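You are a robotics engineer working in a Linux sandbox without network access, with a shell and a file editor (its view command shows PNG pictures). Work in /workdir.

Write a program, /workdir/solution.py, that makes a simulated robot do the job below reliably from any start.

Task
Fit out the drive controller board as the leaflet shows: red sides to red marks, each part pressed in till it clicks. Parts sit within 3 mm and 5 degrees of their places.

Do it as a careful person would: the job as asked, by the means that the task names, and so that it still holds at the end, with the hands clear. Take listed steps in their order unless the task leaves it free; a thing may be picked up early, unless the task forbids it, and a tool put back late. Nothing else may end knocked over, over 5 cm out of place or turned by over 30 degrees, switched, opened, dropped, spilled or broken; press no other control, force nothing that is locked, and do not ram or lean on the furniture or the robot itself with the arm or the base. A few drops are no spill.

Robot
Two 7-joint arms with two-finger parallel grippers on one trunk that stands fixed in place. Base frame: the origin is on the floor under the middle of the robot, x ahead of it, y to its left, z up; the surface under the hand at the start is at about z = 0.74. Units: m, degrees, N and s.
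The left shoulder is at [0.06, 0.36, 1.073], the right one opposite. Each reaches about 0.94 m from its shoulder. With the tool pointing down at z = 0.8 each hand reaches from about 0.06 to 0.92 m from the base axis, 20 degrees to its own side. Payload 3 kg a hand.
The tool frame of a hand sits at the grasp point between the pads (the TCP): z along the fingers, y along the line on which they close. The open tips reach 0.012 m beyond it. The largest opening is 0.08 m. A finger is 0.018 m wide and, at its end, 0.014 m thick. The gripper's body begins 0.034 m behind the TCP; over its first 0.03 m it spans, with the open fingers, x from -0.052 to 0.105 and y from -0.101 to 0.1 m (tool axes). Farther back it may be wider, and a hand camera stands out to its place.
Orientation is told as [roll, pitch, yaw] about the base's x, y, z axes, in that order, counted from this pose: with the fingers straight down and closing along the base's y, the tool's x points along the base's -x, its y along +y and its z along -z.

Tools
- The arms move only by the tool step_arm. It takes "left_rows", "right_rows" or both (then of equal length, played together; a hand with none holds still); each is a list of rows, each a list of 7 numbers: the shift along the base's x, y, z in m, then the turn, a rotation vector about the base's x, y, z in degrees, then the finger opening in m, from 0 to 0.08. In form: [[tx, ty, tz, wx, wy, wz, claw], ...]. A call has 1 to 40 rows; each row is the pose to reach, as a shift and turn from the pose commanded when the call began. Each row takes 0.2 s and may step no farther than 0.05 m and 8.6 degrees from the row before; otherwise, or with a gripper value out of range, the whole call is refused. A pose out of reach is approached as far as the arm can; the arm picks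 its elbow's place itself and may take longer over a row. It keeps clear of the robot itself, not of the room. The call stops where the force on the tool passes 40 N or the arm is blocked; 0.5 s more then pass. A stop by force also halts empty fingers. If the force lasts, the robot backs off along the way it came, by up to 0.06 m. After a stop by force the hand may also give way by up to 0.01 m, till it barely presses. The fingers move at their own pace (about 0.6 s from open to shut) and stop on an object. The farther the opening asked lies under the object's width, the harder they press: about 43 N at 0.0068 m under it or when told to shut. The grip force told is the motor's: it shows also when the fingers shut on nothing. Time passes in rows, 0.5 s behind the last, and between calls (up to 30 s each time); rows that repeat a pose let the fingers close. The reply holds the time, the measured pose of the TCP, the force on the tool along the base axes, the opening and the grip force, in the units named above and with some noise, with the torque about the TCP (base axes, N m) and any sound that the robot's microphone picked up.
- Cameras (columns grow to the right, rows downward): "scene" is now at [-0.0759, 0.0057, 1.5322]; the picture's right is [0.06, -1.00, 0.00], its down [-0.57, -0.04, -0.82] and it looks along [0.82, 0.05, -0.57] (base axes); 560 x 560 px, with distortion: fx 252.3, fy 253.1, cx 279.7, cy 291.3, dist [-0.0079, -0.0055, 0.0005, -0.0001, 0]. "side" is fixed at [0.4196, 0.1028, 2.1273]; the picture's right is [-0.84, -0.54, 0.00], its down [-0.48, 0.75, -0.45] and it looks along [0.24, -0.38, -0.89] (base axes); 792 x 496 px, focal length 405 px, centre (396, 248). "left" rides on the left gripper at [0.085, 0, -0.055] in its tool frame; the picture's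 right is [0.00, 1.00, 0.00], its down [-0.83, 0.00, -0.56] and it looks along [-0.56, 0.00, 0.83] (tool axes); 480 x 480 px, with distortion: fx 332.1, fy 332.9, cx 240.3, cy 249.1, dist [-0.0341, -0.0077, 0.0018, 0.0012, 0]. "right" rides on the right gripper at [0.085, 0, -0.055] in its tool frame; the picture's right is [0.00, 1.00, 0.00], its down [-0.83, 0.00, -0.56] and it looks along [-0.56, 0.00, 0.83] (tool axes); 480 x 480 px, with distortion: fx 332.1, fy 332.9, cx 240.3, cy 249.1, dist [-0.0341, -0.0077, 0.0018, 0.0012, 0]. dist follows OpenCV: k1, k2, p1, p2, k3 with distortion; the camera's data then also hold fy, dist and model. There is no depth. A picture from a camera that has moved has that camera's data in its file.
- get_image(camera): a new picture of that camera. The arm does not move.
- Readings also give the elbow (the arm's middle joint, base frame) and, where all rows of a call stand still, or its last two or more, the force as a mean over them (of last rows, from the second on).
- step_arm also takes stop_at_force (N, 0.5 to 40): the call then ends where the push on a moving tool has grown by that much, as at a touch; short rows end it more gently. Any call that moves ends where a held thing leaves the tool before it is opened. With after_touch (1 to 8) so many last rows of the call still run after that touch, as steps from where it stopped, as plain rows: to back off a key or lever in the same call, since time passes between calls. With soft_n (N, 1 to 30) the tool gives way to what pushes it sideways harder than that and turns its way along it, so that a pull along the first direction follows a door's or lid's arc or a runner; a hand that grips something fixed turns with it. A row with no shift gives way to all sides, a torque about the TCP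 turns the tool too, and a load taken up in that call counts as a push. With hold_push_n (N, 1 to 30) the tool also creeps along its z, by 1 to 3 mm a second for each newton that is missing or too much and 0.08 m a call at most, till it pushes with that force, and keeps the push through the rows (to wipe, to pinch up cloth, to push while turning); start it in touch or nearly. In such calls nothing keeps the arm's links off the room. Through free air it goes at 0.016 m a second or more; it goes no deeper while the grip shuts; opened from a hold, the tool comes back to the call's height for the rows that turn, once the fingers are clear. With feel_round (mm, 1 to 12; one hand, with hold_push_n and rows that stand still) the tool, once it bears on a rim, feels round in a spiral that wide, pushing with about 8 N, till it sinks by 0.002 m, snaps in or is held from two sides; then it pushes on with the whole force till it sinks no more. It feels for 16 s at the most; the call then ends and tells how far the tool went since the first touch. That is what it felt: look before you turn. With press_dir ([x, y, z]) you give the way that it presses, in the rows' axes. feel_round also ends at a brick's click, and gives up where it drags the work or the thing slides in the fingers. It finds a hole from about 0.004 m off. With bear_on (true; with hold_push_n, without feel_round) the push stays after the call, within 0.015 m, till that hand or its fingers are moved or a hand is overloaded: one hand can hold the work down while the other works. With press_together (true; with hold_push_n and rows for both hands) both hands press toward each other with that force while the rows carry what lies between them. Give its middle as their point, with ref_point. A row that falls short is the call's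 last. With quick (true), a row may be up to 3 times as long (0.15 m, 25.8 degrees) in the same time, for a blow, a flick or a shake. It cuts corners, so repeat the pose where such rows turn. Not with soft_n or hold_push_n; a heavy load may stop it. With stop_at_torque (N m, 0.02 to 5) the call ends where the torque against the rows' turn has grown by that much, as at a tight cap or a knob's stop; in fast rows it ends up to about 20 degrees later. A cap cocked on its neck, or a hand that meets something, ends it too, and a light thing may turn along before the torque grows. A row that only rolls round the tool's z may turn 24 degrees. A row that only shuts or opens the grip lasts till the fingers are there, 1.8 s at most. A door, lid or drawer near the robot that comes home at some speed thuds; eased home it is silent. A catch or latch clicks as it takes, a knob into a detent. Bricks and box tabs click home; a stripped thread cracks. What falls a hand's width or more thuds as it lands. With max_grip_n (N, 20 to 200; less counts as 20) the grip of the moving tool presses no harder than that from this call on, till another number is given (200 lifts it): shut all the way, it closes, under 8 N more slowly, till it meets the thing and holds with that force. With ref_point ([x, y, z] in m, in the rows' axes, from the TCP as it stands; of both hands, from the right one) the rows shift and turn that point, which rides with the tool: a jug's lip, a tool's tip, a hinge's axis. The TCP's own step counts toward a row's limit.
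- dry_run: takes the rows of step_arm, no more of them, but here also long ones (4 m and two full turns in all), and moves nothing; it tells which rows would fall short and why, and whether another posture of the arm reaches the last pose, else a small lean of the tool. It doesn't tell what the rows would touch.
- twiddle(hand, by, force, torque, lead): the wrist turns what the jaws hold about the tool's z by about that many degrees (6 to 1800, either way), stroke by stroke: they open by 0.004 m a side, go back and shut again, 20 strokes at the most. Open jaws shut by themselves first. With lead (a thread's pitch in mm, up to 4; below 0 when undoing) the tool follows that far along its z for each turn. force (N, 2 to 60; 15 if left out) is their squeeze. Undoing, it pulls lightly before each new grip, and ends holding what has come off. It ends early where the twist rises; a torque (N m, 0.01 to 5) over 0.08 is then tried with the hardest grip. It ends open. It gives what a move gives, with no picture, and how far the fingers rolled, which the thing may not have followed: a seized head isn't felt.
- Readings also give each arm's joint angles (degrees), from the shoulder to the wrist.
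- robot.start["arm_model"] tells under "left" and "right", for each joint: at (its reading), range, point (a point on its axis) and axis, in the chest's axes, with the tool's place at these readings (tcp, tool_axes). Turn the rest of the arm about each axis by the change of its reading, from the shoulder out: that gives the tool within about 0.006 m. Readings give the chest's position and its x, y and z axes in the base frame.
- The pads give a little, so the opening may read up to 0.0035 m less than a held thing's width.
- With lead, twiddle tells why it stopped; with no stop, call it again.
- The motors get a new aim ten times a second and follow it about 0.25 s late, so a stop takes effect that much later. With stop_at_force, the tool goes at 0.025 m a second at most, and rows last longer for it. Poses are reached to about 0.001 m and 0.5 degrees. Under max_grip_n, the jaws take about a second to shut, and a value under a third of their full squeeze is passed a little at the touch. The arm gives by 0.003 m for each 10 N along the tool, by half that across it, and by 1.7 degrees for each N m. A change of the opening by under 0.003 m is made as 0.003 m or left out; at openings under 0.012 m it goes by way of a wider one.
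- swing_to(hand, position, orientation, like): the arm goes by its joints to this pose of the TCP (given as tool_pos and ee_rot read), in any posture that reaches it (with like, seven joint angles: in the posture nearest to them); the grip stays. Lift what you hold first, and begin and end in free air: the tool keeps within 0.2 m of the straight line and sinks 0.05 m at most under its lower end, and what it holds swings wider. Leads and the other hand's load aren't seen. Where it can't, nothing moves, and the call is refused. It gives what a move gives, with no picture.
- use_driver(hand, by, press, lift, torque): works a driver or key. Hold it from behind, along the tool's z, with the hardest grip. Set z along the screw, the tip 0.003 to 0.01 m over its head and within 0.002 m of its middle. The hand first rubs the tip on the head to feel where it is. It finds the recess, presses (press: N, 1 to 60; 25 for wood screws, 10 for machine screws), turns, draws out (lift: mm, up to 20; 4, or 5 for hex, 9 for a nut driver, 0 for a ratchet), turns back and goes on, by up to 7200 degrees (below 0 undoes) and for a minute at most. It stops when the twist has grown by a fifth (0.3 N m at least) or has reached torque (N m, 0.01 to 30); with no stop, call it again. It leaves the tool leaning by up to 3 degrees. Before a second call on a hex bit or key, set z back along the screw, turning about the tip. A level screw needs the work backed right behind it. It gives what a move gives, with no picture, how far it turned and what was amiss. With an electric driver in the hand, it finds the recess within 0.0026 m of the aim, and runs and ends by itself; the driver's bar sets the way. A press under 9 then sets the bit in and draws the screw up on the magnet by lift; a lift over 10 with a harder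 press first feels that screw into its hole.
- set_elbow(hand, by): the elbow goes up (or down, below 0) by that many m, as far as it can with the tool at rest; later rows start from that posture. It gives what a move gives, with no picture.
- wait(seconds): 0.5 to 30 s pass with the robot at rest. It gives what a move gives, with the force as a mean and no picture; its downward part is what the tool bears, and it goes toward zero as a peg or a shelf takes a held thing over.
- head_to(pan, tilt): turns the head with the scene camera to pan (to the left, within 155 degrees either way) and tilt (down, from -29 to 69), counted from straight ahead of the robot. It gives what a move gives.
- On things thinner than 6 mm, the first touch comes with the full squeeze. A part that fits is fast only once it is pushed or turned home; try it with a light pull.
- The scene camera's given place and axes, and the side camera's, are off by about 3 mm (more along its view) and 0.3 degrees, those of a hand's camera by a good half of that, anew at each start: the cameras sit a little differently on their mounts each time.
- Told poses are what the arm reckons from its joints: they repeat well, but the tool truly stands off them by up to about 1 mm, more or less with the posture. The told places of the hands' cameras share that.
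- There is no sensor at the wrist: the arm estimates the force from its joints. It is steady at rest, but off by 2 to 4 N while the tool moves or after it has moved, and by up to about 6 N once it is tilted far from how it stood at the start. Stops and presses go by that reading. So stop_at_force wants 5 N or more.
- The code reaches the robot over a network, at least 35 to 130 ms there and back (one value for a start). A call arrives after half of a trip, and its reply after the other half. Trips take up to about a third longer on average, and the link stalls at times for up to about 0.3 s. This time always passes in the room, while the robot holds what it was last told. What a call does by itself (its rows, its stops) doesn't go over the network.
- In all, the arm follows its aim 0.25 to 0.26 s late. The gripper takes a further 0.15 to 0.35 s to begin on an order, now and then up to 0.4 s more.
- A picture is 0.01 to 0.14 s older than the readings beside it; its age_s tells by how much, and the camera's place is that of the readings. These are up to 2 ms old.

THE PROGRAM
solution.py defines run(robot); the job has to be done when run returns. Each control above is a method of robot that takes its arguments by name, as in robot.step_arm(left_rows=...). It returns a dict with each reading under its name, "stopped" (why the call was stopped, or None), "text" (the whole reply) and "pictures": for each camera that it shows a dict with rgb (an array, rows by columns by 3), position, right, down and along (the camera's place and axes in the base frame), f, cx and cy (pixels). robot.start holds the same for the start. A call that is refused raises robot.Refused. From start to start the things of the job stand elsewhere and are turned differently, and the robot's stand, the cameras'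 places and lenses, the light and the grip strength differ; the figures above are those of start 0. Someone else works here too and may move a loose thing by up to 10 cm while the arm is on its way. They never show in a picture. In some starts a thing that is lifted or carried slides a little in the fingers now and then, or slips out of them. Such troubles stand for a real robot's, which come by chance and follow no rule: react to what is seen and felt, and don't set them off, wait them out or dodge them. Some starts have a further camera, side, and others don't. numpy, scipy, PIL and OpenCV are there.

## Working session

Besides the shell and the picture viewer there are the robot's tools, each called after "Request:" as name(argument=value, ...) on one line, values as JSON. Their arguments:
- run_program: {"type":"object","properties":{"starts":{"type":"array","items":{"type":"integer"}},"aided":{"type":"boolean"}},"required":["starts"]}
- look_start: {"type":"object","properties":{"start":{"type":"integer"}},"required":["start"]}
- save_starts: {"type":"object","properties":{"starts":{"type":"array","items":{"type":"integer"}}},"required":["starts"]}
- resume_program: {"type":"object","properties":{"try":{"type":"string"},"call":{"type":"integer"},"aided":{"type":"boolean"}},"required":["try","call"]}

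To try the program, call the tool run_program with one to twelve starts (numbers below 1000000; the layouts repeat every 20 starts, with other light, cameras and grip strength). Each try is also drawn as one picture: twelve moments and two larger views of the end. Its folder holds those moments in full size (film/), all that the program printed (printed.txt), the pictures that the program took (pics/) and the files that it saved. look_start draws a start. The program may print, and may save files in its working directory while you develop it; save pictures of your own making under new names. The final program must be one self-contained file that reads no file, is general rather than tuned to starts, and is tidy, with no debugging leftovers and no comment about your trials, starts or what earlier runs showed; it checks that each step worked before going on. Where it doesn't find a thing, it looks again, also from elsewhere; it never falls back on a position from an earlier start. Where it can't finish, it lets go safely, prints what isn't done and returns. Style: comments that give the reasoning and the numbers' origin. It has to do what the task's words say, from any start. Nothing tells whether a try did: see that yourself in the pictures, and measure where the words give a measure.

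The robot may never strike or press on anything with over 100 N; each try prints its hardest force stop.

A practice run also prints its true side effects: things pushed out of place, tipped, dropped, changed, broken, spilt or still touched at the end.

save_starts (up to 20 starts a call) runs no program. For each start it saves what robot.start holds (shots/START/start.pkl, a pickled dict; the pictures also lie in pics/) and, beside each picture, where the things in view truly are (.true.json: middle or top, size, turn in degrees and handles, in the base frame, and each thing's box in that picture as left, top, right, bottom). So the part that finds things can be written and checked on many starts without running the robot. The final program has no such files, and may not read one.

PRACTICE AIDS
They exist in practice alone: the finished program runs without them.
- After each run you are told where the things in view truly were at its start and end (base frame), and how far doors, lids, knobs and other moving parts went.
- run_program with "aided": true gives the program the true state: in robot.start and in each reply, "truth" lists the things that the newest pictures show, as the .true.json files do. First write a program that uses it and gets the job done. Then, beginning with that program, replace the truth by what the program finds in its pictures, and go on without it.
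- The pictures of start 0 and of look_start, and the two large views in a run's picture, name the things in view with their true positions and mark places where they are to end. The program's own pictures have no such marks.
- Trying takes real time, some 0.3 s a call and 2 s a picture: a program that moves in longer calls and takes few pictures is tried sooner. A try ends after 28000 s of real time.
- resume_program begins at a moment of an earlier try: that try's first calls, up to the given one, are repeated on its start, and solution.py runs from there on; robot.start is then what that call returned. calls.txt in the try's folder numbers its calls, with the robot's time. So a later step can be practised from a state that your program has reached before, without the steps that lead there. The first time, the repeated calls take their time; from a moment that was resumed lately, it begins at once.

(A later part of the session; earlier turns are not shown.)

```bash
cd /workdir && cat src/c_plan.py
```

```text
# ------------------------------------------------------------------ gripping a part that lies anyhow

BARE_SPOT = (92, -58, 0)               # where the board has nothing but print
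OPEN_SIDE = np.array([.9, -.436, 0])   # from there a leaning hand hangs over the board's edge and bare mat
FACING = np.array([.866, .5, 0])       # and a part whose x runs this way has room for a finger at each end
LEANS = range(0, 21, 4)


def grip_pose(kind, lean=0.):
    """The usual grip: the tool's pose in the part's frame. The hand may lean back, for more reach."""
    lowest = 9 * np.sin(np.radians(lean))  # a leaning fingertip dips by half its width
    pads = TIP - 5                          # the middle of the pads' hold, beyond the TCP
    return shifted(kind.grip_x, 0, kind.tips + 5 + lowest) @ frame((lean, 0, 0)) @ hand_pose((0, 0, pads), 90)


def headroom(relief, hands, openings, floor=MAT):
    """How far hands at these poses could sink before they meet something."""
    return np.minimum(relief.over(finger_points(hands, openings), 1, floor).min(-1),
                      relief.over(apply(hands, HAND), 7, floor).min(-1) - 2)


class Grips:
    """All ways to hold a kind of part: tool poses in its frame, with their widths and a cost for a poor hold.

    Costs are counted in moves: 1 is as bad as having to set the part down and take it once more.
    """

    def __init__(self, kind):
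        shape = kind.shape
        self.centre = np.average((shape.low + shape.high) / 2, 0, (shape.high - shape.low).prod(1))
        corners = np.vstack([lattice(*zip(low, high)) for low, high in zip(shape.low, shape.high)])
        self.hull = corners[ConvexHull(corners).vertices]
        tables, ups = [(np.array([grip_pose(kind, lean) for lean in LEANS]), [kind.width] * len(LEANS), [0] * len(LEANS))], []
        for line, u, v in (np.roll(np.eye(3), -axis, 0) for axis in range(3)):
            # How far the part stands out toward either finger, over a plane through its centre.
            grid = plane_grid((-25, -25), (25, 25), 0, .7).reshape(-1, 3) @ (u, v, line)
            out = np.array([500 - 500 * shape.cast(np.eye(4), self.centre + eye, grid - eye)[0]
                            for eye in (500 * line, -500 * line)])
            solid = np.isfinite(out).all(0)
            for angle in np.radians(range(0, 360, 5)):
                ups.append(np.cos(angle) * u + np.sin(angle) * v)
                tables.append(self.holds(line, ups[-1], np.float32(grid[solid]), out[:, None, solid]))
        self.poses, self.widths, self.costs = map(np.concatenate, zip(*tables))
        self.usual = np.arange(len(self.poses)) < len(LEANS)
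        # Let go with each of these ways up, give or take 4 degrees, it topples into a resting pose.
        self.ups = np.array(ups)
        rests = self.settled(unit(self.ups[:, None] + np.random.default_rng(0).normal(0, .07, (12, 3))))
        tilts, falls = angle_of(rests[..., 2]), angle_of((rests * self.ups[:, None]).sum(2))
        self.rest_tilts = np.median(tilts, 1)
        self.rest_costs = tilts.mean(1) / 60 + (falls.mean(1) / 45) ** 2
        self.stands_firmly = (self.rest_tilts[angle_of(self.ups[:, 2]) < 16] < 10).all()

    def holds(self, line, ahead, grid, out):
        """The grips that close along line with the fingers pointing ahead, at various depths and offsets."""
        across = np.cross(line, ahead)
        deep, aside = np.float32(lattice(np.arange(-9, 13, 1.5), range(-9, 10, 3))).T[..., None]
        inside = np.minimum(deep - grid @ np.float32(ahead), 9 - np.abs(grid @ np.float32(across) - aside))
        faces = np.where(inside > -1, out, -99).max(2)
        # The pads give by about 0.7 mm, and hold fully only what is 3 mm inside their rim.
        touch = np.clip(inside / 3, 0, 1) * (out > faces[..., None] - .7) * .7 ** 2
        area = touch.sum(2) + .001
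        middles = touch @ grid / area[..., None]
        costs = 5 / area.min(0) + .02 * norm(middles.mean(0), axis=1) + .1 * norm(middles[0] - middles[1], axis=1)
        poses = frame(shift=self.centre + np.outer(faces[0] - faces[1], line) / 2 + (deep - TIP) * ahead + aside * across)
        poses[:, :3, :3] = np.c_[across, line, ahead]
        keep = (costs < 4) & (faces.sum(0) > 3.5)
        return (np.vstack([poses[keep], poses[keep] @ frame((0, 0, 180))]),
                np.tile(faces.sum(0)[keep], 2), np.tile(costs[keep], 2))

    def settled(self, ups):
        """Rolls the part over its lowest corner, a degree or so at a time, the way its weight pulls."""
        # A foot is tapered to find its socket, so it stands on less than its width.
        arms = self.centre - self.hull + np.clip(self.hull, -1.5, 1.5) * (self.hull[:, 2:] == 0)
        for _ in range(200):
            arm = arms[(ups @ arms.T).argmax(-1)]
            ups = unit(ups - unit(arm - ups * (arm * ups).sum(-1, keepdims=True)) / 45)
        return ups


grips_of = cache(Grips)


@dataclass
class Move:
    cost: float
    arm: Arm
    part: np.ndarray      # where the part is
    grip: np.ndarray      # the tool's pose in the part's frame, once it is gripped
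    width: float
    opening: float
    take: np.ndarray      # the tool's pose to grip it
    leave: np.ndarray     # and to let it go
    final: bool           # in its socket rather than on the bare spot


class Planner:
    """Weighs the ways to take a stray part and either start it in its socket or lay it down better.

    One move turns it by about a quarter at most, as the hand can lean only so far either way.
    """

    def __init__(self, step, pose, relief, views, tried):
        self.step, self.kind, self.relief, self.grips = step, step[0], relief, grips_of(step[0])
        self.evidence = [Evidence(view, [*relief.things, (self.kind.shape, pose)]) for view in views]
        self.pose = pose
        self.failed = [move for move in tried
                       if move.part[2, :3] @ pose[2, :3] > .85 and norm((move.part - pose)[:3, 3]) < 25]
        # The hand's poses over the bare spot, by yaw and lean; its camera keeps it from leaning far that way.
        self.releases = np.array([[frame((0, 0, yaw), apply(relief.board, BARE_SPOT)) @ frame((0, lean, 0)) @ TOOL_DOWN
                                   for lean in range(-45, 61, 5)] for yaw in range(-165, 166, 15)])

    def takes(self, part, ease, twist):
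        """The grips that are free: their numbers, the hand's poses, its openings and the costs.

        The line of closing is brought up to ease degrees nearer the level and turned by twist about the
        upright. The pads then square the part.
        """
        grips, relief = self.grips, self.relief
        lines = grips.poses[:, :3, 1] @ part[:3, :3].T
        eased = np.clip(90 - angle_of(lines[:, 2]), -ease, ease)
        centre = apply(part, grips.centre)
        hands = turned(part, unit(np.cross(UP, lines)) * eased[:, None], centre) @ grips.poses
        hands = turned(hands, twist * UP, centre)
        openings = grips.widths + 6 + .3 * np.abs(eased) + .5 * abs(twist)
        i = np.flatnonzero((lean_of(hands) < 63) & (np.abs(hands[:, 2, 1]) < .5) & (np.abs(eased) >= ease / 3))
        # The fingers go no lower than the part, since what it lies on may be unknown.
        lowest = apply(part, grips.hull)[:, 2].min()
        floor = min(MAT, lowest - relief.board[2, 3])
        i = i[finger_points(hands[i], openings[i], FINGERTIP)[..., 2].min(-1) > lowest + .3]
        i = i[headroom(relief, hands[i], openings[i], floor) > .2]
        hands, openings = hands[i], openings[i]
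        tips = finger_points(hands, openings, FINGERTIP)
        tight = relief.over(tips, 3, floor).min(-1) < 0
        # A point may be inside something unknown where two views show no known thing behind it.
        known = np.array([seen.read(seen.known, tips, np.nan) for seen in self.evidence])
        crowded = (((known < 0).sum(0) > 1) & ~(known > 0).any(0)).mean(-1)
        on_board = lowest > relief.board[2, 3] - 3
        costs = (grips.costs[i] + np.abs(eased[i]) * grips.widths[i] / 600 + .6 * tight + 4 * crowded
                 + (lean_of(hands) / (90 if on_board else 35)) ** 2 + (hands[:, 2, 1] / .35) ** 2 + abs(twist) / 10)
        for move in self.failed:  # what came to nothing before: the same faces, and more so the very same grip
            change = norm((hands - move.take)[:, :3, 3], axis=1) / 8 + norm((hands - move.take)[:, :3, 2], axis=1)
            costs += .7 * np.abs(grips.poses[i, :3, 1] @ move.grip[:3, 1]) + np.exp(-change)
        return i, hands, openings, costs

    def insertions(self, arm, i):
        """The hand's poses at the socket for these grips, and their costs."""
        grips = self.grips
        hands = home_pose(self.relief.board, self.step) @ grips.poses[i]
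        free = headroom(self.relief, hands, grips.widths[i] + 5) > 0
        # A leaning hand pushes less straight. So what stands firmly is first stood up, for the usual grip.
        costs = np.where(free, (lean_of(hands) / 40) ** 2 + 2 * grips.stands_firmly, np.inf)
        costs[grips.usual[i] & (tilt_of(self.pose) < 6)] = 0
        return raised(hands, self.kind.depth), np.where(arm.reaches(hands), costs, np.inf)

    def layings(self, arm, i):
        """The hand's best poses over the bare spot for these grips, and the cost of what is then left to do."""
        grips, releases, board = self.grips, self.releases, self.relief.board[:3, :3]
        held = inv(grips.poses[i])
        ups = releases[0, :, 2, :3]
        heights = -(apply(held, grips.hull) @ ups.T).min(1)
        rest = (np.float32(ups @ held[:, :3, :3]) @ np.float32(grips.ups.T)).argmax(2)
        widths, width_of = np.unique(np.ceil(grips.widths[i] / 3) * 3, return_inverse=True)
        least = np.array([.3 - headroom(self.relief, releases, width + 5) for width in widths])[width_of]

        def along(axis, direction):
            return np.einsum('nj,ylj->nyl', held[:, :3, axis], board @ direction @ releases[..., :3, :3])

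        # Upright it should face about the way of its socket; else lie so that a hand on the open side can roll it.
        tilts = grips.rest_tilts[rest][:, None]
        facing = along(0, FACING) if self.kind.period == 360 else np.abs(along(0, FACING))
        awry = np.where(tilts < 45, np.maximum(1.2 - 2 * facing, .3 - .3 * facing),
                        4 - 4 * np.where(tilts < 135, along(2, OPEN_SIDE), np.abs(along(1, OPEN_SIDE))))
        costs = 1 + grips.rest_costs[rest][:, None] + np.minimum(awry, 1) + (lean_of(releases) / 90) ** 2
        costs[(heights[:, None] < least) | ~arm.reaches(raised(releases, 15))] = np.inf
        yaw, lean = np.unravel_index(costs.reshape(len(i), -1).argmin(1), releases.shape[:2])
        each = np.arange(len(i))
        return frame(shift=np.outer(heights[each, lean], UP)) @ releases[yaw, lean], costs[each, yaw, lean]

    def moves(self, arms):
        """The best moves, best first and no two of them much alike."""
        spins, offered = (0,) if self.kind.period == 360 else (0, 180), []
        for twists in (0,), (-20, 20), (-40, 40):  # a twisted grip is a last resort, to get the part out of a corner
            moves = []
            for spin, ease, twist in product(spins, (0, 15), twists):
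                part = self.pose @ frame((0, 0, spin))
                takes = self.takes(part, ease, twist)
                for arm, final in product(arms, (False,) if twist else (False, True)):
                    i, hands, openings, costs = (each[arm.reaches(takes[1])] for each in takes)
                    if len(i):
                        leaves, rest = (self.insertions if final else self.layings)(arm, i)
                        moves += [Move(cost, arm, part, self.grips.poses[k], self.grips.widths[k], *poses, final)
                                  for cost, k, *poses in zip(costs + rest, i, openings, hands, leaves) if cost < 12]
            for move in sorted(moves, key=lambda move: move.cost):
                if all(move.arm is not other.arm or move.final != other.final
                       or norm((move.take - other.take)[:3, :3]) > .15 for other in offered):
                    offered.append(move)
                    yield move
```

```bash
cd /workdir && sed -n 1,270p src/d_job.py
```

```text
# ------------------------------------------------------------------ the job

BENCH_HEIGHT = 740.                         # as the task gives it
BOARD_SIGMA = (.15, .15, 1, 3, 3, .6)       # how far the board may lie from where it was last seen
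# Offsets for one try after another at a socket. A try is good to about 0.4 mm, which is also about the play.
NUDGES = ((0, 0), (0, 0), (0, .7), (0, -.7), (.7, 0), (-.7, 0), (0, 0), (.6, .6), (-.6, -.6), (.6, -.6), (-.6, .6),
          (0, 1.4), (0, -1.4), (1.4, 0), (-1.4, 0))


class Unfinished(Exception):
    """The job can't be taken any further."""


class Fitter:
    def __init__(self, robot):
        self.arms = [Arm(robot, side) for side in ('right', 'left')]
        self.active = None
        self.board, self.board_known = None, False
        self.done = []
        self.spots = []         # (view, point, likeness by kind) of things seen beside the board
        self.pads = []          # (shape, pose) of the foam that parts were taken from
        self.stations = [(side * 215, ahead, 0) for ahead in (50, -60) for side in (1, -1)]
        self.last_seen = None   # where the present step's part is, once it has been touched
        self.tried = []         # moves that were tried on it
        self.missed = []        # places where the fingers shut on nothing
        self.may_press = True
        self.random = np.random.default_rng(0)

    # ---- moving about

    def level(self, height):
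        """The z that lies so far over the board."""
        return height + (BENCH_HEIGHT - BENCH if self.board is None else self.board[2, 3])

    def clearance(self):
        """Height over the board that just clears all that stands on it or on the mat."""
        tops = [kind.rim - kind.depth + kind.shape.bounds[1, 2] for kind, *_ in self.done]
        return max([KNOB.rim, *tops]) + 6

    def use(self, arm):
        """Only one hand works over the mat at a time; the other waits at its own side."""
        if arm is not self.active:
            for other in self.arms:
                if other is not arm:
                    self.park(other)
            self.active = arm

    def nearer_arm(self, point):
        return min(self.arms, key=lambda arm: norm(arm.shoulder[:2] - point[:2]))

    def berth(self, arm):
        return 500, 360 * arm.outward, self.level(200)

    def park(self, arm):
        self.travel(arm, hand_pose(self.berth(arm)))

    def way(self, arm, goal):
        """Up clear of everything, across and down. A leaning hand gets room for its wrist."""
        hanging = max(arm.hanging(pose) + max(0, lean_of(pose) - 20) for pose in (arm.aim, *arm.path([goal], 1000)))
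        z = max(self.level(self.clearance() + hanging), min(arm.aim[2, 3], goal[2, 3]))
        return [*(at_height(pose, z) for pose in (arm.aim, goal) if pose[2, 3] < z - 1), goal]

    def travel(self, arm, goal, **options):
        """A wrist that has leaned far may be caught at its joints' ends. Then the arm first swings free, high up."""
        if arm.manages(*self.way(arm, goal)):
            if arm.move(*self.way(arm, goal), **options):
                return
            if arm.reply['stopped'] or arm.load > 8:
                raise Setback('the hand met something on its way')
        arm.move(at_height(arm.aim, self.level(200)))
        arm.swing(self.berth(arm))
        if not arm.move(*self.way(arm, goal), **options):
            raise OutOfReach('the hand does not get where it should')

    def look_at(self, arm, point, height, yaw=0.):
        """A picture with this point near its middle, taken with the TCP so far over the board."""
        self.use(arm)
        back = .75 * (height + 55) - 85  # the camera sits 55 mm over the TCP and 85 mm behind it
        goal = frame((0, 0, yaw), (*point[:2], self.level(height))) @ hand_pose((-back, 0, 0))
        out = (goal[:3, 3] - arm.shoulder)[:2]
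        goal[:2, 3] = arm.shoulder[:2] + out * min(1, REACH / norm(out))
        with suppress(OutOfReach):  # a picture from nearby will do
            self.travel(arm, goal, opening=None if arm.holds else 80)
        return arm.look()

    # ---- the board and the cameras

    def fitted(self):
        return [(step[0].shape, home_pose(self.board, step)) for step in self.done]

    def find_board(self):
        """Looks over the bench, first straight ahead, for the board in any turn; once known, it stays level."""
        fresh = self.board is None
        last = shifted(z=self.level(0)) if fresh else self.board
        turns, sigma = (range(0, 360, 8), (1, 1, 5, 10, 10, 10)) if fresh else (range(-32, 33, 8), (.1, .1, 5, 10, 10, .5))
        for x, y, height in ((680, -40, 230), (680, -240, 230), (680, 200, 230), (480, 0, 260)):
            view = self.look_at(self.nearer_arm((x, y)), (x, y), height)
            guess = shifted(x - last[0, 3], y - last[1, 3]) @ last
            pose = match(view, BOARD, [guess @ frame((0, 0, yaw)) for yaw in turns], 190, 3.5)[1]
            pose = match(view, BOARD, [pose @ frame((0, 0, yaw)) for yaw in range(-6, 7, 2)], 12, 2)[1]
            others = [(step[0].shape, home_pose(pose, step)) for step in self.done]
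            pose, support = fit(BOARD, [view], pose, sigma, reach=6, others=others)
            if support > .6:
                self.board, self.board_known = pose, True
                return
        raise Setback('the board is not to be seen')

    def track_board(self, views, *others):
        """Follows the small shifts that pushing gives the loose board; tells whether it was seen."""
        start = match(views[-1], BOARD, [self.board], 6, 1.2)[1]
        board, support = max((fit(BOARD, views, self.board, BOARD_SIGMA, each, 5, [*self.fitted(), *others])
                              for each in (self.board, start)), key=lambda find: find[1])
        if support > .5:
            self.board = board
        return support > .5

    def feel_board(self, arm):
        """Touches the bare board with shut fingers and returns the point touched."""
        spot = apply(self.board, BARE_SPOT)
        self.travel(arm, hand_pose(spot + (0, 0, TIP + 12)), opening=0)
        arm.move(hand_pose(spot + (0, 0, TIP - 10)), step=4, stop_at_force=6)
        if not arm.reply['stopped']:
            raise Setback('the board was not felt')
        arm.push(arm.aim, 2)
        touched = apply(arm.tool, (0, 0, TIP))
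        arm.move(raised(arm.tool, 30))
        return touched

    def calibrate(self, arm):
        """Finds where the camera really sits on the hand, as its told place is some mm off.

        The board has to come out the same from all sides, and at the height where it is felt.
        """
        self.board_known = False
        views, poses = [], []
        for yaw in (0, -80, 80):
            view = self.look_at(arm, self.board[:3, 3], 115, yaw)
            pose = match(view, BOARD, [self.board], 14, 1.5)[1]
            pose, support = fit(BOARD, [view], pose, (1, 1, 5, 10, 10, 10), reach=8)
            if support < .6 or norm(pose[:2, 3] - self.board[:2, 3]) > 14:
                raise Setback('the board has moved')
            views.append(view)
            poses.append(pose)
        touched = self.feel_board(arm)
        marks = lattice((-60, 60), (-50, 50), (0,))

        def misfit(x):
            """In units of what each is good to: the pictures, the touch, and the mount as the task tells it."""
            change, board = frame(x[:3], x[3:6]), poses[0] @ frame(x[6:9], x[9:])
            seen = [apply(view.camera @ change @ inv(view.camera) @ pose, marks) for view, pose in zip(views, poses)]
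            return np.r_[(np.array(seen) - apply(board, marks)).ravel() / .4,
                         apply(inv(board), touched)[2] / .1, x[:6] / (.3, .3, .3, 3, 3, 4)]

        solution = least_squares(misfit, np.zeros(12))
        if np.abs(solution.fun).max() > 3:
            raise Setback('the pictures of the board disagree')
        arm.mount = arm.mount @ frame(solution.x[:3], solution.x[3:6])
        self.board, self.board_known = poses[0] @ frame(solution.x[6:9], solution.x[9:]), True
        return True

    # ---- finding parts that stand upright beside the board

    def survey(self, point):
        """Takes a picture about this point and notes where something small stands out off the board."""
        view = self.look_at(self.nearer_arm(point), point, 130)
        points = plane_grid(view.eye[:2] - (20, 220), view.eye[:2] + (340, 220), self.level(MAT + 12), 1.5)
        seen = cv2.GaussianBlur(view.sample(view.project(points)), (0, 0), 1)
        around = cv2.medianBlur(np.clip(seen / 1.5 + 128, 0, 255).astype(np.uint8), 37)  # wider than any part
        strange = cv2.GaussianBlur(norm(seen - (around - 128.) * 1.5, axis=2), (0, 0), 3)
        strange[~view.shows(points) | self.over_board(points)] = 0
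        self.spots = [entry for entry in self.spots if not view.shows(entry[1][None])[0]]
        for _ in range(30):
            if strange.max() > 12:
                spot = points[np.unravel_index(strange.argmax(), strange.shape)]
                strange[norm(points - spot, axis=2) < 22] = 0
                self.spots.append((view, spot, {}))

    def over_board(self, points):
        return (np.abs(apply(inv(self.board), points))[..., :2] < (125, 83)).all(-1)

    def recognise(self, kind, entry):
        """How much what stands at a noted spot looks like such a part: (correlation, pose)."""
        view, spot, known = entry
        if kind not in known:
            place = (*spot[:2], self.level(MAT + kind.raised))
            poses = [frame((0, 0, yaw), place) for yaw in np.arange(0, kind.period, 20)]
            score, pose = match(view, kind.shape, poses, 22, 1.4, pad=kind.pad)
            if score > .55:
                poses = [pose @ frame((0, 0, yaw)) for yaw in (-10, -5, 0, 5, 10)]
                score, pose = match(view, kind.shape, poses, 4, 1, pad=kind.pad)
            known[kind] = 0 if self.over_board(pose[:3, 3]) else score, pose
        return known[kind]

    def sightings(self, kind):
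        """Yields places where such a part was seen, looking about further as they run out."""
        for looks in range(len(self.stations) + 1):
            if looks:
                self.stations.append(self.stations.pop(0))
                self.survey(apply(self.board, self.stations[-1]))
            for entry in sorted(self.spots, key=lambda entry: -self.recognise(kind, entry)[0]):
                score, pose = self.recognise(kind, entry)
                # A middling likeness may be a bit of another part, such as a relay's red mark.
                rivals = (self.recognise(other, entry) for other, *_ in STEPS)
                if score > .85 or score > .75 and all(its <= score or norm((at - pose)[:2, 3]) > 15 for its, at in rivals):
                    self.strike_off(kind, pose)
                    yield pose

    def strike_off(self, kind, pose):
        """The part at this pose is being dealt with, so it no longer counts as standing ready."""
        for entry in self.spots:
            if norm((self.recognise(kind, entry)[1] - pose)[:2, 3]) < 8:
                entry[2][kind] = 0, pose

    def neighbours(self, kind, stray):
        """The foam and the standing parts about a part that lies at the pose stray, as (shape, pose)."""
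        middle, things = apply(stray, kind.shape.middle), list(self.pads)
        if not self.over_board(middle):
            self.survey(middle)
            self.strike_off(kind, stray)
        for entry in self.spots:
            if norm(entry[1] - middle) < 170:
                other = max((step[0] for step in STEPS[len(self.done):]), key=lambda each: self.recognise(each, entry)[0])
                score, pose = self.recognise(other, entry)
                if score > .75 and norm((pose[:3, 3] - middle)[:2]) > 14:
                    things += [(shape, pose) for shape in (other.shape, other.pad) if shape]
        return things

    # ---- finding a part that got loose

    def credit(self, kind, merit, pose):
        """A find's merit in the light of what else is known."""
        place = pose[:3, 3]
        faint = kind is GREEN_TERMINAL and self.over_board(place)  # green on green shows little but its edges
        sightings = (self.recognise(kind, entry) for entry in self.spots)
        another = any(score > .8 and norm(at[:3, 3] - place) < 8 for score, at in sightings)
        return merit + .3 * faint - .7 * another - .2 * sum(norm(each - place) < 10 for each in self.missed)

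    def search(self, kind, point, height, reach):
        """Looks at a point from three sides; returns the merit and pose of the likeliest find, and the views."""
        views = [self.look_at(self.nearer_arm(point), point, height, yaw) for yaw in (-70, 70, 0)]
        self.track_board(views)
        finds = Search(kind, views, Relief(self.board, self.fitted()), self.random).run(point, reach)
        finds = [(self.credit(kind, merit, pose), pose) for merit, pose in finds]
        return *max(finds, key=lambda find: find[0], default=(0, None)), views

    def locate(self, kind):
        """Searches where the part was last seen, then all over the mat and about it. Returns its pose and views."""
        places = apply(self.board, lattice((-310, -200, -70, 70, 200, 310), (130, 10, -110), (0,)))
        places = sorted(places, key=lambda place: norm(place - self.last_seen))
        for bar in FOUND - np.array([0, .2, .35]):  # where nothing clear turns up, a fainter find has to do
            for point in (self.last_seen, *(places + self.random.normal(0, 8, (len(places), 3)))):
                merit, pose, views = self.search(kind, point, 95, 110)
                if merit > bar - .15:
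                    middle = apply(pose, kind.shape.middle)
                    if merit < FOUND + .15 or norm((middle - point)[:2]) > 40:
                        merit, pose, views = self.search(kind, middle, 70, 20)
                if merit > bar:
                    self.last_seen = apply(pose, kind.shape.middle)
                    return self.squared(kind, pose), views
        raise Unfinished(f'no {kind.name} is to be found')

    def squared(self, kind, pose):
        """Of the poses that look alike, the handiest: a round part is turned so that a level grip fits it."""
        if kind is KNOB:
            line = np.cross(UP, pose[:3, 2]) if 20 < tilt_of(pose) < 160 else self.board[:3, 0]
            return pose @ frame((0, 0, np.degrees(np.arctan2(line @ pose[:3, 1], line @ pose[:3, 0]))))
        return pose
```

```bash
cd /workdir && sed -n 270,530p src/d_job.py
```

```text
    # ---- picking up and letting go

    def plan_grip(self, step, pose):
        """The arm, and the usual grip with the least lean, that reach both the part and its socket."""
        near = self.nearer_arm(pose[:3, 3])
        for lean, arm in product(LEANS, (near, *self.arms)):
            grip = grip_pose(step[0], lean)
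            if arm.reaches(pose @ grip) and arm.reaches(seat_pose(self.board, step) @ grip):
                return arm, grip
        raise Setback('no hand reaches both the part and its socket', pose[:3, 3])

    def reach_for(self, arm, goal, opening):
        """Lowers the open fingers about a part, along their pads."""
        self.last_seen = goal[:3, 3]
        self.travel(arm, shifted(*42 * unit(UP - goal[:3, 1] * goal[2, 1])) @ goal, opening=opening, rest=2)
        arm.move(goal, step=5, stop_at_force=10)
        if norm((arm.tool - goal)[:3, 3]) > 2.5:
            raise Setback('the fingers did not get to the part')

    def close_on(self, arm, kind, pose, grip, width):
        """Grips the part at pose and lifts it out of whatever it stands in."""
        opening = arm.opening
        arm.grip(0)
        if not width - 3 < arm.gap < width + 2.5:  # the pads give by up to 3 mm
            self.missed += [] if arm.holds else [pose[:3, 3]]
            arm.grip(opening)
            raise Setback('the grip missed')
        # The pads square the part and draw it to their middle; only its lean and place along them remain.
        off = inv(arm.tool) @ pose @ grip
        arm.part, arm.held = kind, frame((0, turn_of(off)[1], 0), (off[0, 3], 0, off[2, 3])) @ inv(grip)
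        arm.move(raised(arm.aim, 14), step=7, rest=0)

    def pick(self, step):
        """Picks up a part that stands upright beside the board."""
        kind, place = step[0], self.board[:3, 3]
        for pose in self.sightings(kind):
            place, off = pose[:3, 3], yaw_of(pose) - yaw_of(self.board)
            pose = pose @ frame((0, 0, wrap(off, kind.period) - off))
            arm, grip = self.plan_grip(step, pose)
            self.use(arm)
            # It is looked for again from right above, as someone may have moved it since.
            self.travel(arm, raised(pose @ grip, 55), opening=max(kind.width + 24, 50))
            above = arm.look()
            turns = (0,) if kind is KNOB else range(-8, 9, 4)
            score, prior = match(above, kind.shape, [pose @ frame((0, 0, yaw)) for yaw in turns], 14, .7, pad=kind.pad)
            pads = [(kind.pad, prior)] if kind.pad else []
            sigma = (2 if kind.pad else .2, .2, .01 if kind is KNOB else 5, 3, 3, .4)  # in foam it may lean a little
            pose, support = fit(kind.shape, [above], prior, sigma, others=pads)
            if score > .65 and support > .45:
                self.pads += pads
                self.reach_for(arm, frame((0, 0, yaw_of(pose)), pose[:3, 3]) @ grip, kind.width + 8)
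                pose = fit(kind.shape, [above, arm.look()], prior, sigma, pose, 3, pads)[0]
                return self.close_on(arm, kind, pose, grip, kind.width)
        raise Setback(f'no {kind.name} stands beside the board', place)

    def retrieve(self, step, pose, views):
        """Picks up a part that lies anyhow. If that grip doesn't suit its socket, it is laid down better."""
        kind = step[0]
        relief = Relief(self.board, self.fitted() + self.neighbours(kind, pose))
        for move in islice(Planner(step, pose, relief, views, self.tried).moves(self.arms), 20):
            there = raised(move.take, 60), move.take, raised(move.take, 40), raised(move.leave, 40), move.leave
            back = raised(move.leave, 80), hand_pose(move.leave[:3, 3] + 80 * UP)
            if move.arm.manages(*there, *back):
                break
        else:
            raise Setback('there is no way to grip the part')
        arm = move.arm
        self.tried.append(move)
        self.use(arm)
        self.reach_for(arm, move.take, move.opening)
        pose = fit(kind.shape, [arm.look()], move.part, (2, 2, .01 if kind is KNOB else 2, .7, .7, .5), reach=3,
                   others=[(BOARD, self.board), *relief.others])[0]
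        self.close_on(arm, kind, pose, move.grip, move.width)
        if not move.final:
            self.lay_down(arm, move.leave, 10)

    def lay_down(self, arm, goal, doubt):
        """Lowers what is held till it touches, which is expected within doubt of the goal, and lets go."""
        self.use(arm)
        self.travel(arm, raised(goal, doubt))
        arm.move(raised(goal, -2), step=2, stop_at_force=6)
        self.release(arm, 7)

    def release(self, arm, by):
        self.last_seen = apply(arm.tool, (0, 0, TIP))
        arm.grip(arm.gap + by)
        arm.move(raised(arm.aim, 30), step=8, rest=0)

    # ---- setting in

    def measure(self, arm):
        """Measures the board and the held part in one picture; tells whether the board is where it was."""
        view, shape = arm.look(), arm.part.shape
        self.board_known = self.track_board([view], (shape, view.tool @ arm.held))
        # It turns most easily about the line of closing, and may have slid down further than a fit reaches.
        sigma = (*.5 + np.abs(arm.held[1, :3]), .5, .4, 1)
        finds = [fit(shape, [view], shifted(*-slide * view.tool[2, :3]) @ arm.held, sigma, reach=3, ground='board',
                     others=[(BOARD, self.board), (view.fingers, view.tool)], in_hand=True) for slide in (0, 1.5, 3, 4.5)]
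        arm.held = max(finds, key=lambda find: find[1] + .12 * (find is finds[0]))[0]
        return self.board_known

    def drive(self, arm, step, held, gentle, firm, room):
        """Pushes the part down bit by bit, till the click or for room mm; tells whether it is in its socket.

        While it may be standing on the rim the force stays gentle.
        """
        kind, line, idle, borne_at = step[0], arm.aim, arm.load, np.inf

        def depth():
            return -(inv(seat_pose(self.board, step)) @ arm.tool @ held)[2, 3]

        arm.push(line, 7.5)
        while not (arm.clicked or arm.reply['stopped'] or depth() > min(room, kind.depth + 2)
                   or arm.load - idle > (gentle if depth() < kind.lead / 2 else firm)):
            if arm.load - idle > 4:
                borne_at = min(borne_at, depth())
            arm.push(line, 4)
        unopposed = arm.load - idle < 4 and borne_at == np.inf and depth() > kind.depth + 2
        arm.relax()
        if unopposed and not arm.clicked:
            raise Setback('there is nothing to push against')
        # On the rim, pads and board give by about 1 mm.
        return arm.clicked or depth() > min(kind.lead + 1, 3, borne_at + 1.8)

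    def insert(self, arm, step):
        """Starts the held part in its socket, pushes as far as the grip allows and lets go."""
        kind, pushed = step[0], None
        self.travel(arm, seat_pose(self.board, step, self.clearance() - kind.rim) @ inv(arm.held), rest=0)
        for attempt, nudge in enumerate(NUDGES):
            arm.move(seat_pose(self.board, step, 5) @ inv(arm.held), step=5, stop_at_force=8)
            if arm.reply['stopped'] and not attempt:
                raise Setback('something lies on the socket')
            if not self.measure(arm):
                if not attempt:
                    raise Setback('the board has moved')
                arm.move(pushed, step=2)  # the light board came up with the part, so that was in after all
                break
            arm.land(seat_pose(self.board, step, 1.5) @ shifted(*nudge) @ inv(arm.held), arm.held[:3, 3], .25)
            if self.drive(arm, step, arm.held, min(12 + 4 * attempt, 24), 30, kind.room - .8):
                break
            pushed = arm.aim
        else:
            raise Setback('the part does not go in')
        self.release(arm, 4.5)
        self.may_press = True

    def press(self, step):
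        """Presses a started part home with the shut fingertips, at most till the robot's own stop at 40 N."""
        kind, home = step[0], home_pose(self.board, step)
        arm, grip = self.plan_grip(step, home)
        grip = shifted(kind.press_at[0] - kind.grip_x, 0, kind.press_at[1] - kind.tips) @ grip
        self.use(arm)
        self.travel(arm, raised(home @ grip, kind.depth + 9), opening=0, rest=3)
        arm.land(raised(home @ grip, kind.depth + 1), (0, 0, TIP), .6)
        self.may_press = self.drive(arm, step, inv(grip), 15, 45, np.inf)
        arm.move(raised(home @ grip, 20), step=8, rest=0)

    def stands_in(self, step, pose):
        """Whether a part at this pose stands square in the step's socket, or at least on its mouth."""
        off = inv(seat_pose(self.board, step)) @ pose
        return (norm(off[:2, 3]) < 2 and off[2, 3] < .5 and tilt_of(off) < 10
                and abs(wrap(yaw_of(off), step[0].period)) < 5)

    def examine(self, step, *heights):
        """Looks whether the step's part stands in its socket, at one of these heights over its home."""
        shape = step[0].shape
        view = self.look_at(self.active, seat_pose(self.board, step)[:3, 3], 70)
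        self.board_known = self.track_board([view], (shape, home_pose(self.board, step)))
        pose, support = max((fit(shape, [view], raised(home_pose(self.board, step), height), (1, 2, 2, 1, 1, .1), reach=5,
                                 others=[(BOARD, self.board)], ground='board') for height in heights),
                            key=lambda find: find[1])
        if not (self.board_known and support > .45 and self.stands_in(step, pose)):
            raise Setback('the part is not in its socket')

    # ---- the steps

    def clicked(self):
        return any(arm.clicked for arm in self.arms)

    def advance(self, step):
        """Brings the step's part on from wherever it is; tells whether it has clicked and is seen to be home."""
        kind = step[0]
        if self.last_seen is None:
            self.pick(step)
        else:
            pose, views = self.locate(kind)
            if not (self.stands_in(step, pose) and (self.may_press or self.clicked())):
                for arm in self.arms:
                    arm.clicked = False
                self.retrieve(step, pose, views)
                if not self.active.part:
                    return False
            elif self.clicked():
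                return True
        if self.active.part:
            self.insert(self.active, step)
            if not self.clicked():
                self.examine(step, *np.linspace(0, kind.depth - kind.lead, 4))
        if not self.clicked():
            self.press(step)
        if not self.clicked():
            raise Setback('the part does not click')
        self.examine(step, 0)
        return True

    def recover(self):
        """Draws the hand back, makes sure of the board and lays down what is still between the fingers."""
        if self.active:
            self.active.move(raised(self.active.aim, 30), step=8, rest=2)
        if not self.board_known:
            self.find_board()
        self.empty_hands()

    def empty_hands(self):
        for arm in self.arms:
            if arm.holds:
                goal = frame(turn_of(arm.aim), apply(self.board, BARE_SPOT))
                self.lay_down(arm, raised(goal, arm.hanging(goal)), 40)

    def persist(self, task, subject, rounds):
        """Goes on with a task till it tells that it is done, through all setbacks."""
        trouble = reason = None
        for _ in range(rounds):
            try:
                if trouble or not self.board_known:
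                    self.recover()
                trouble = None
                if task(subject):
                    return
            except Setback as setback:
                trouble = reason = setback
                if setback.place is not None:
                    self.last_seen = setback.place
        raise Unfinished(reason or 'the part could not be turned upright')

    def do(self, step):
        self.last_seen, self.tried, self.missed, self.may_press = None, [], [], True
        for arm in self.arms:
            arm.clicked = False
        self.persist(self.advance, step, 20)
        self.done.append(step)

    def leave(self):
        with suppress(Setback):
            self.empty_hands()
        for arm in self.arms:
            with suppress(Setback):
                self.park(arm)


def run(robot):
    fitter = Fitter(robot)
    try:
        for arm in fitter.arms[::-1]:
            fitter.persist(fitter.calibrate, arm, 4)
        for step in STEPS:
            fitter.do(step)
    except Unfinished as reason:
        print(f'Stopped, as {reason}. Not fitted:', ', '.join(step[1] for step in STEPS[len(fitter.done):]))
    fitter.leave()
```

```bash
cd /workdir && cat src/z_dev.py dev/exp2.py dev/p1.py dev/tr.py
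```

```text
# ================= DEV TAIL =================
import pickle as _pk, time as _time, sys as _sys, traceback as _tb
np.set_printoptions(suppress=True,linewidth=250,precision=2)
_V=[]; _F=[]; _out=open('trace.txt','w'); _ctx={'step':'','calls':0}
def _t(*a): print(*a,file=_out); _out.flush()
def _vec(T): return np.r_[turn_of(T),T[:3,3]]
_NAMES={id(s[0].shape):s[0].name for s in STEPS}; _NAMES[id(BOARD)]='BOARD'
def _caller(n=2):
    f=_sys._getframe(n); o=[]
    while f and len(o)<2:
        if not f.f_code.co_name.startswith(('_','<')): o.append(f.f_code.co_name)
        f=f.f_back
    return '<'.join(o)
class _R:
    def __init__(s,r): s._r=r; s.start=r.start; s.Refused=r.Refused
    def __getattr__(s,n):
        f=getattr(s._r,n)
        def g(**k):
            _ctx['calls']+=1; r=f(**k); _ctx['last']=r; return r
        return g
_look=Arm.look
def _look2(s):
    v=_look(s); r=_ctx['last']; p=r['pictures'][s.side]; v.n=len(_V)
    _V.append(dict(pic={k:(cv2.imencode('.png',x)[1] if k=='rgb' else x) for k,x in p.items()},tool=v.tool,mount=s.mount,gap=s.gap,hand=s.side,step=_ctx['step'],tag=_caller(),truth=r.get('truth'),call=_ctx['calls']))
    _t('  #%d look %d'%(_ctx['calls'],v.n),_caller()); return v
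Arm.look=_look2
_move=Arm.move
def _move2(s,*g,**k):
    try: ok=_move(s,*g,**k)
    except Setback:
        _t('  #%d t%.0f %s %s SLIP pos'%(_ctx['calls'],s.reply['time_s'],s.side[0],_caller()),s.tool[:3,3],'gap %.1f'%s.gap,s.reply['stopped']); raise
    r=s.reply
    ex=[x for x in r['text'].split('\n') if not x.startswith(('time_s','left_','right_','left joints','right joints','chest','head ','stops so far'))]
    _t('  #%d t%.0f %s %s pos'%(_ctx['calls'],r['time_s'],s.side[0],_caller()),s.tool[:3,3],'d',s.tool[:3,3]-g[-1][:3,3],r[s.side+'_ee_rot'],'F',r[s.side+'_contact_force'],'gap %.1f'%s.gap,'' if ok else 'NOT THERE %s'%r[s.side+'_joint angles'],ex or '')

    return ok
Arm.move=_move2
_swing=Arm.swing
def _swing2(s,p):
    _t('  !SWING from',s.tool[:3,3],s.read('joint angles')); _NOTES.append(_ctx['step']+':SWING'); ok=_swing(s,p); _t('  swung',ok,s.reply['text'][:200].replace('\n','|'),s.read('joint angles')); return ok
Arm.swing=_swing2
_manages=Arm.manages
def _manages2(s,*g):
    ok=_manages(s,*g)
    if not ok: _t('  !VETO',_caller().split('<')[0]); _t('    ',_ctx['last']['text'][:400].replace('\n','|'))
    return ok
Arm.manages=_manages2
_fit=fit
def fit(shape,views,prior,sigma,*a,**k):
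    pose,su=_fit(shape,views,prior,sigma,*a,**k); n=_NAMES.get(id(shape),'?')
    if _caller().startswith('fine'): return pose,su
    _F.append(dict(name=n,views=[v.n for v in views],prior=prior,pose=pose,support=su,in_hand=k.get('in_hand',False),tag=_caller(),step=_ctx['step']))
    _t('  FIT',n,_caller(),[v.n for v in views],'d',_vec(inv(prior)@pose),'sup %.2f'%su,'at',pose[:3,3]); return pose,su
_match=match
def match(view,shape,*a,**k):
    r=_match(view,shape,*a,**k)
    if 'recognise' not in _caller(): _t('  MATCH',_NAMES.get(id(shape),'?'),_caller(),'%.2f'%r[0],_vec(r[1]))
    return r
_survey=Fitter.survey
def _survey2(s,*a,**k):
    t=_time.time(); _survey(s,*a,**k); _t('  SURVEY %.0fs'%(_time.time()-t),len(s.spots))
Fitter.survey=_survey2
_sight=Fitter.sightings
def _sight2(s,kind):
    for p in _sight(s,kind):
        _t('  SIGHT',kind.name,_vec(p)); yield p
Fitter.sightings=_sight2
_do=Fitter.do
_STATES={}
def _do2(s,step):
    _ctx['step']=step[1]; _t('=====',step[1],'#%d'%_ctx['calls'])
    _STATES[_ctx['calls']]=dict(board=s.board,done=[STEPS.index(x) for x in s.done],mounts=[a.mount for a in s.arms],aims=[a.aim for a in s.arms])
    return _do(s,step)
Fitter.do=_do2
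_init=Setback.__init__
def _init2(s,reason,place=None):
    _init(s,reason,place); _t('  !SETBACK',reason); _NOTES.append('%s:%s'%(_ctx['step'],''.join(w[:4] for w in reason.split() if w not in ('the','is','to','of','part','in'))))
Setback.__init__=_init2
_NOTES=[]; _S=[]
def _near_truth(kind,views,m):
    T=[t for v in views for t in (_V[v.n]['truth'] or []) if all(w in t['name'] for w in kind.name.split()) and 'centre' in t and 'foam' not in t['name']]
    t=min(T,key=lambda t:norm(np.array(t['centre'])*1000-m),default=None)
    return '' if t is None else 'truth off %.1f tilt %s'%(norm(np.array(t['centre'])*1000-m),t.get('tilt'))
_search=Fitter.search
def _search2(s,kind,point,height,reach):
    t=_time.time(); merit,pose,views=_search(s,kind,point,height,reach)
    _S.append(dict(step=_ctx['step'],point=point,reach=reach,merit=merit,pose=pose,views=[v.n for v in views],board=s.board,done=[STEPS.index(x) for x in s.done]))
    if pose is None: _t('  !SEARCH %d nothing'%(len(_S)-1))
    else:
        m=apply(pose,kind.shape.middle)
        _t('  !SEARCH %d reach %d merit %.2f tilt %.0f on board'%(len(_S)-1,reach,merit,tilt_of(pose)),apply(inv(s.board),m).round(),_near_truth(kind,views,m))
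    return merit,pose,views
Fitter.search=_search2
_neigh=Fitter.neighbours
def _neigh2(s,kind,pose):
    t=_time.time(); R=_neigh(s,kind,pose); _t('  NEIGH %.0fs'%(_time.time()-t),[(_NAMES.get(id(x),'pad')[:9],apply(inv(s.board),p[:3,3])[:2].round().tolist()) for x,p in R]); return R
Fitter.neighbours=_neigh2
_moves=Planner.moves
def _moves2(s,arms):
    for m in _moves(s,arms):
        end=m.leave@inv(m.grip); ax='xyz'[np.abs(m.grip[:3,1]).argmax()]
        _t('  !MOVE %.1f %s %s w%.1f L%.0f%s'%(m.cost,m.arm.side[0],ax,m.width,lean_of(m.take),' SOCK L%.0f'%lean_of(m.leave) if m.final else ' L%.0f>t%.0f'%(lean_of(m.leave),tilt_of(end)))); yield m
Planner.moves=_moves2
_run=run
def run(robot):
    t=_time.time()
    try: _run(_R(robot))
    except Exception: _t(_tb.format_exc()); print('CRASH',_tb.format_exc().strip().split('\n')[-1][:200])
    _pk.dump(dict(views=_V,fits=_F,states=_STATES,searches=_S),open('log.pkl','wb')); print('real %.0f s, %d calls;'%(_time.time()-t,_ctx['calls']),' '.join(_NOTES)[:400])
def _which(robot):
    p=np.r_[robot.start['left_tool_pos'],robot.start['right_tool_pos']]
    return int(round(np.abs(p)@[1e4,3e4,7e4,11e4,13e4,17e4]))
_insert0=Fitter.insert; _dropped=set(); _MODE={}
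def _insert_drop(f,arm,step):
    kind=step[0]; mode=_MODE.get(step[1],'')
    if step[1] in _dropped or not mode: return _insert0(f,arm,step)
    _dropped.add(step[1])
    if mode=='press':
        d=Fitter.drive
        def light(s,arm,step,held,gentle,firm,room): return d(s,arm,step,held,gentle,min(firm,9) if kind.lead>5 else firm,kind.lead+1.1)
        Fitter.drive=light
        try: return _insert0(f,arm,step)
        finally: Fitter.drive=d
    if mode=='away':
        for _ in range(99):
            t=_rng.uniform(0,7); to=shifted(*_rng.uniform(60,100)*np.array([np.cos(t),np.sin(t)]))@arm.aim; c=apply(inv(f.board),to[:3,3])
            if (abs(c[0])>325 or c[1]<-75 or _>60) and c[1]<165 and arm.reaches(to): break
        f.travel(arm,raised(to,5)); arm.move(raised(to,-10),step=4,stop_at_force=8); arm.grip(kind.width+10); _t('  !DROP away',c)
        e=Setback('drop',f.board[:3,3]); _NOTES.pop(); raise e
    top=seat_pose(f.board,step,f.clearance()-kind.rim)@inv(arm.held)
    a=at_height(arm.aim,top[2,3]); u=_rng.uniform(0,1.15)
    if u<.12:
        mid=raised(arm.aim,_rng.uniform(0,20)); arm.move(mid); arm.grip(arm.gap+8)
    elif u<1:
        mid=top.copy(); mid[:3,3]=a[:3,3]+u*(top[:3,3]-a[:3,3])
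        back=a[:3,3]-top[:3,3]; back*=min(1,45/norm(back)/u)*u
        pre=shifted(*back)@mid; arm.move(a,pre,rest=0)
        arm.move(pre,mid,shifted(*-back*.5)@mid,opening=kind.width+10,step=30,rest=2)
    else:
        arm.move(a,top); arm.move(seat_pose(f.board,step,_rng.uniform(2,12))@shifted(*_rng.normal(0,.5,2))@inv(arm.held),step=5,stop_at_force=8); mid=arm.aim
        arm.grip(kind.width+5)
    _t('  !DROP u %.2f'%u,mid[:3,3]); e=Setback('drop',mid[:3,3]); _NOTES.pop(); raise e
Fitter.insert=_insert_drop
def _run(robot):
    global _rng
    n=_which(robot); _rng=np.random.default_rng([n,_SEED]); plan=_PLAN(n); f=Fitter(robot); res=[]
    for arm in f.arms[::-1]: f.persist(f.calibrate,arm,4)
    for i,mode in plan:
        _MODE[STEPS[i][1]]=mode
        try: f.do(STEPS[i])
        except Unfinished as e: res.append('FAILED %s %s'%(STEPS[i][1],e)); f.recover()
    f.leave(); print([i for i,_ in plan],res or 'ok',end=' ')
_SEED=3
def _PLAN(n):
    r=np.random.default_rng(n)
    steps=sorted([r.choice(5),r.choice([5,6,7,8,12,13,14,15,18]),r.choice([9,10,11]),r.choice([16,17])]); a=r.integers(6)
    return [(int(i),'away' if j==a else 'drop') for j,i in enumerate(steps)]
import re,sys
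# compact trace: tr.py RUN [STEP] [maxchars]
def steps(run):
    out=[]; z0=None; s=''
    for l in open(f'/workdir/runs/{run}/trace.txt'):
        l=l.rstrip()
        if l.startswith('====='): out.append(s); s=l[6:]+' '; z0=None
        if l.startswith('  !'):
            t=re.sub(r'\s+',' ',l[3:]).replace('SEARCH ','S').replace(' reach ','r').replace(' merit','').replace(' tilt ',' t').replace(' on board ','').replace(' truth off',' T').replace('. ',' ').replace('.]',']').replace('[ ','[')
            s+='{'+(t[:10] if t.startswith('DROP') else t[:5] if t.startswith('SWING') else t.replace('SETBACK ','!').replace('the ','')[:16] if t.startswith('SETB') else t)+'} '
        m=re.match(r'\s+#(\d+) t\d+ \w (\S+) pos \[(.*?)\] d \[(.*?)\] \[(.*?)\] F \[(.*?)\] gap (\S+)(.*)',l)
        if m:
            p=[float(x) for x in m[3].split()]; F=[float(x) for x in m[6].split(',')]
            if m[2].startswith('land'): z0=p; s+='P' if 'press' in m[2] else 'L'
            if m[2].startswith('grip<close'): s+='gap%s '%m[7]
            if m[2].startswith('push<drive') and z0: s+=' %.1f:%.0f%s%s'%(z0[2]-p[2],F[2],'*' if 'snap' in m[8] else '','STOP' if 'stopped' in m[8] else '')
            if m[2].startswith('relax'): s+=' |%.1f '%(z0[2]-p[2])
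            if 'heard' in m[8] and 'snap' not in m[8]: s+=' <'+m[8][m[8].index('heard'):][:20]+'> '
        if ' SLIP ' in l: s+=' SLIP('+l.split()[3]+') '
    return (out+[s])[1:]
if __name__=='__main__':
    for run in sys.argv[1].split(','):
        print('==',run)
        for s in steps(run):
            if len(sys.argv)<3 or sys.argv[2]=='all' or (sys.argv[2]=='odd' and ('{' in s or s.count('|')>(2 if 'GYRO' in s else 1))) or s.startswith(sys.argv[2]): print(s[:int(sys.argv[3]) if len(sys.argv)>3 else 700])
```

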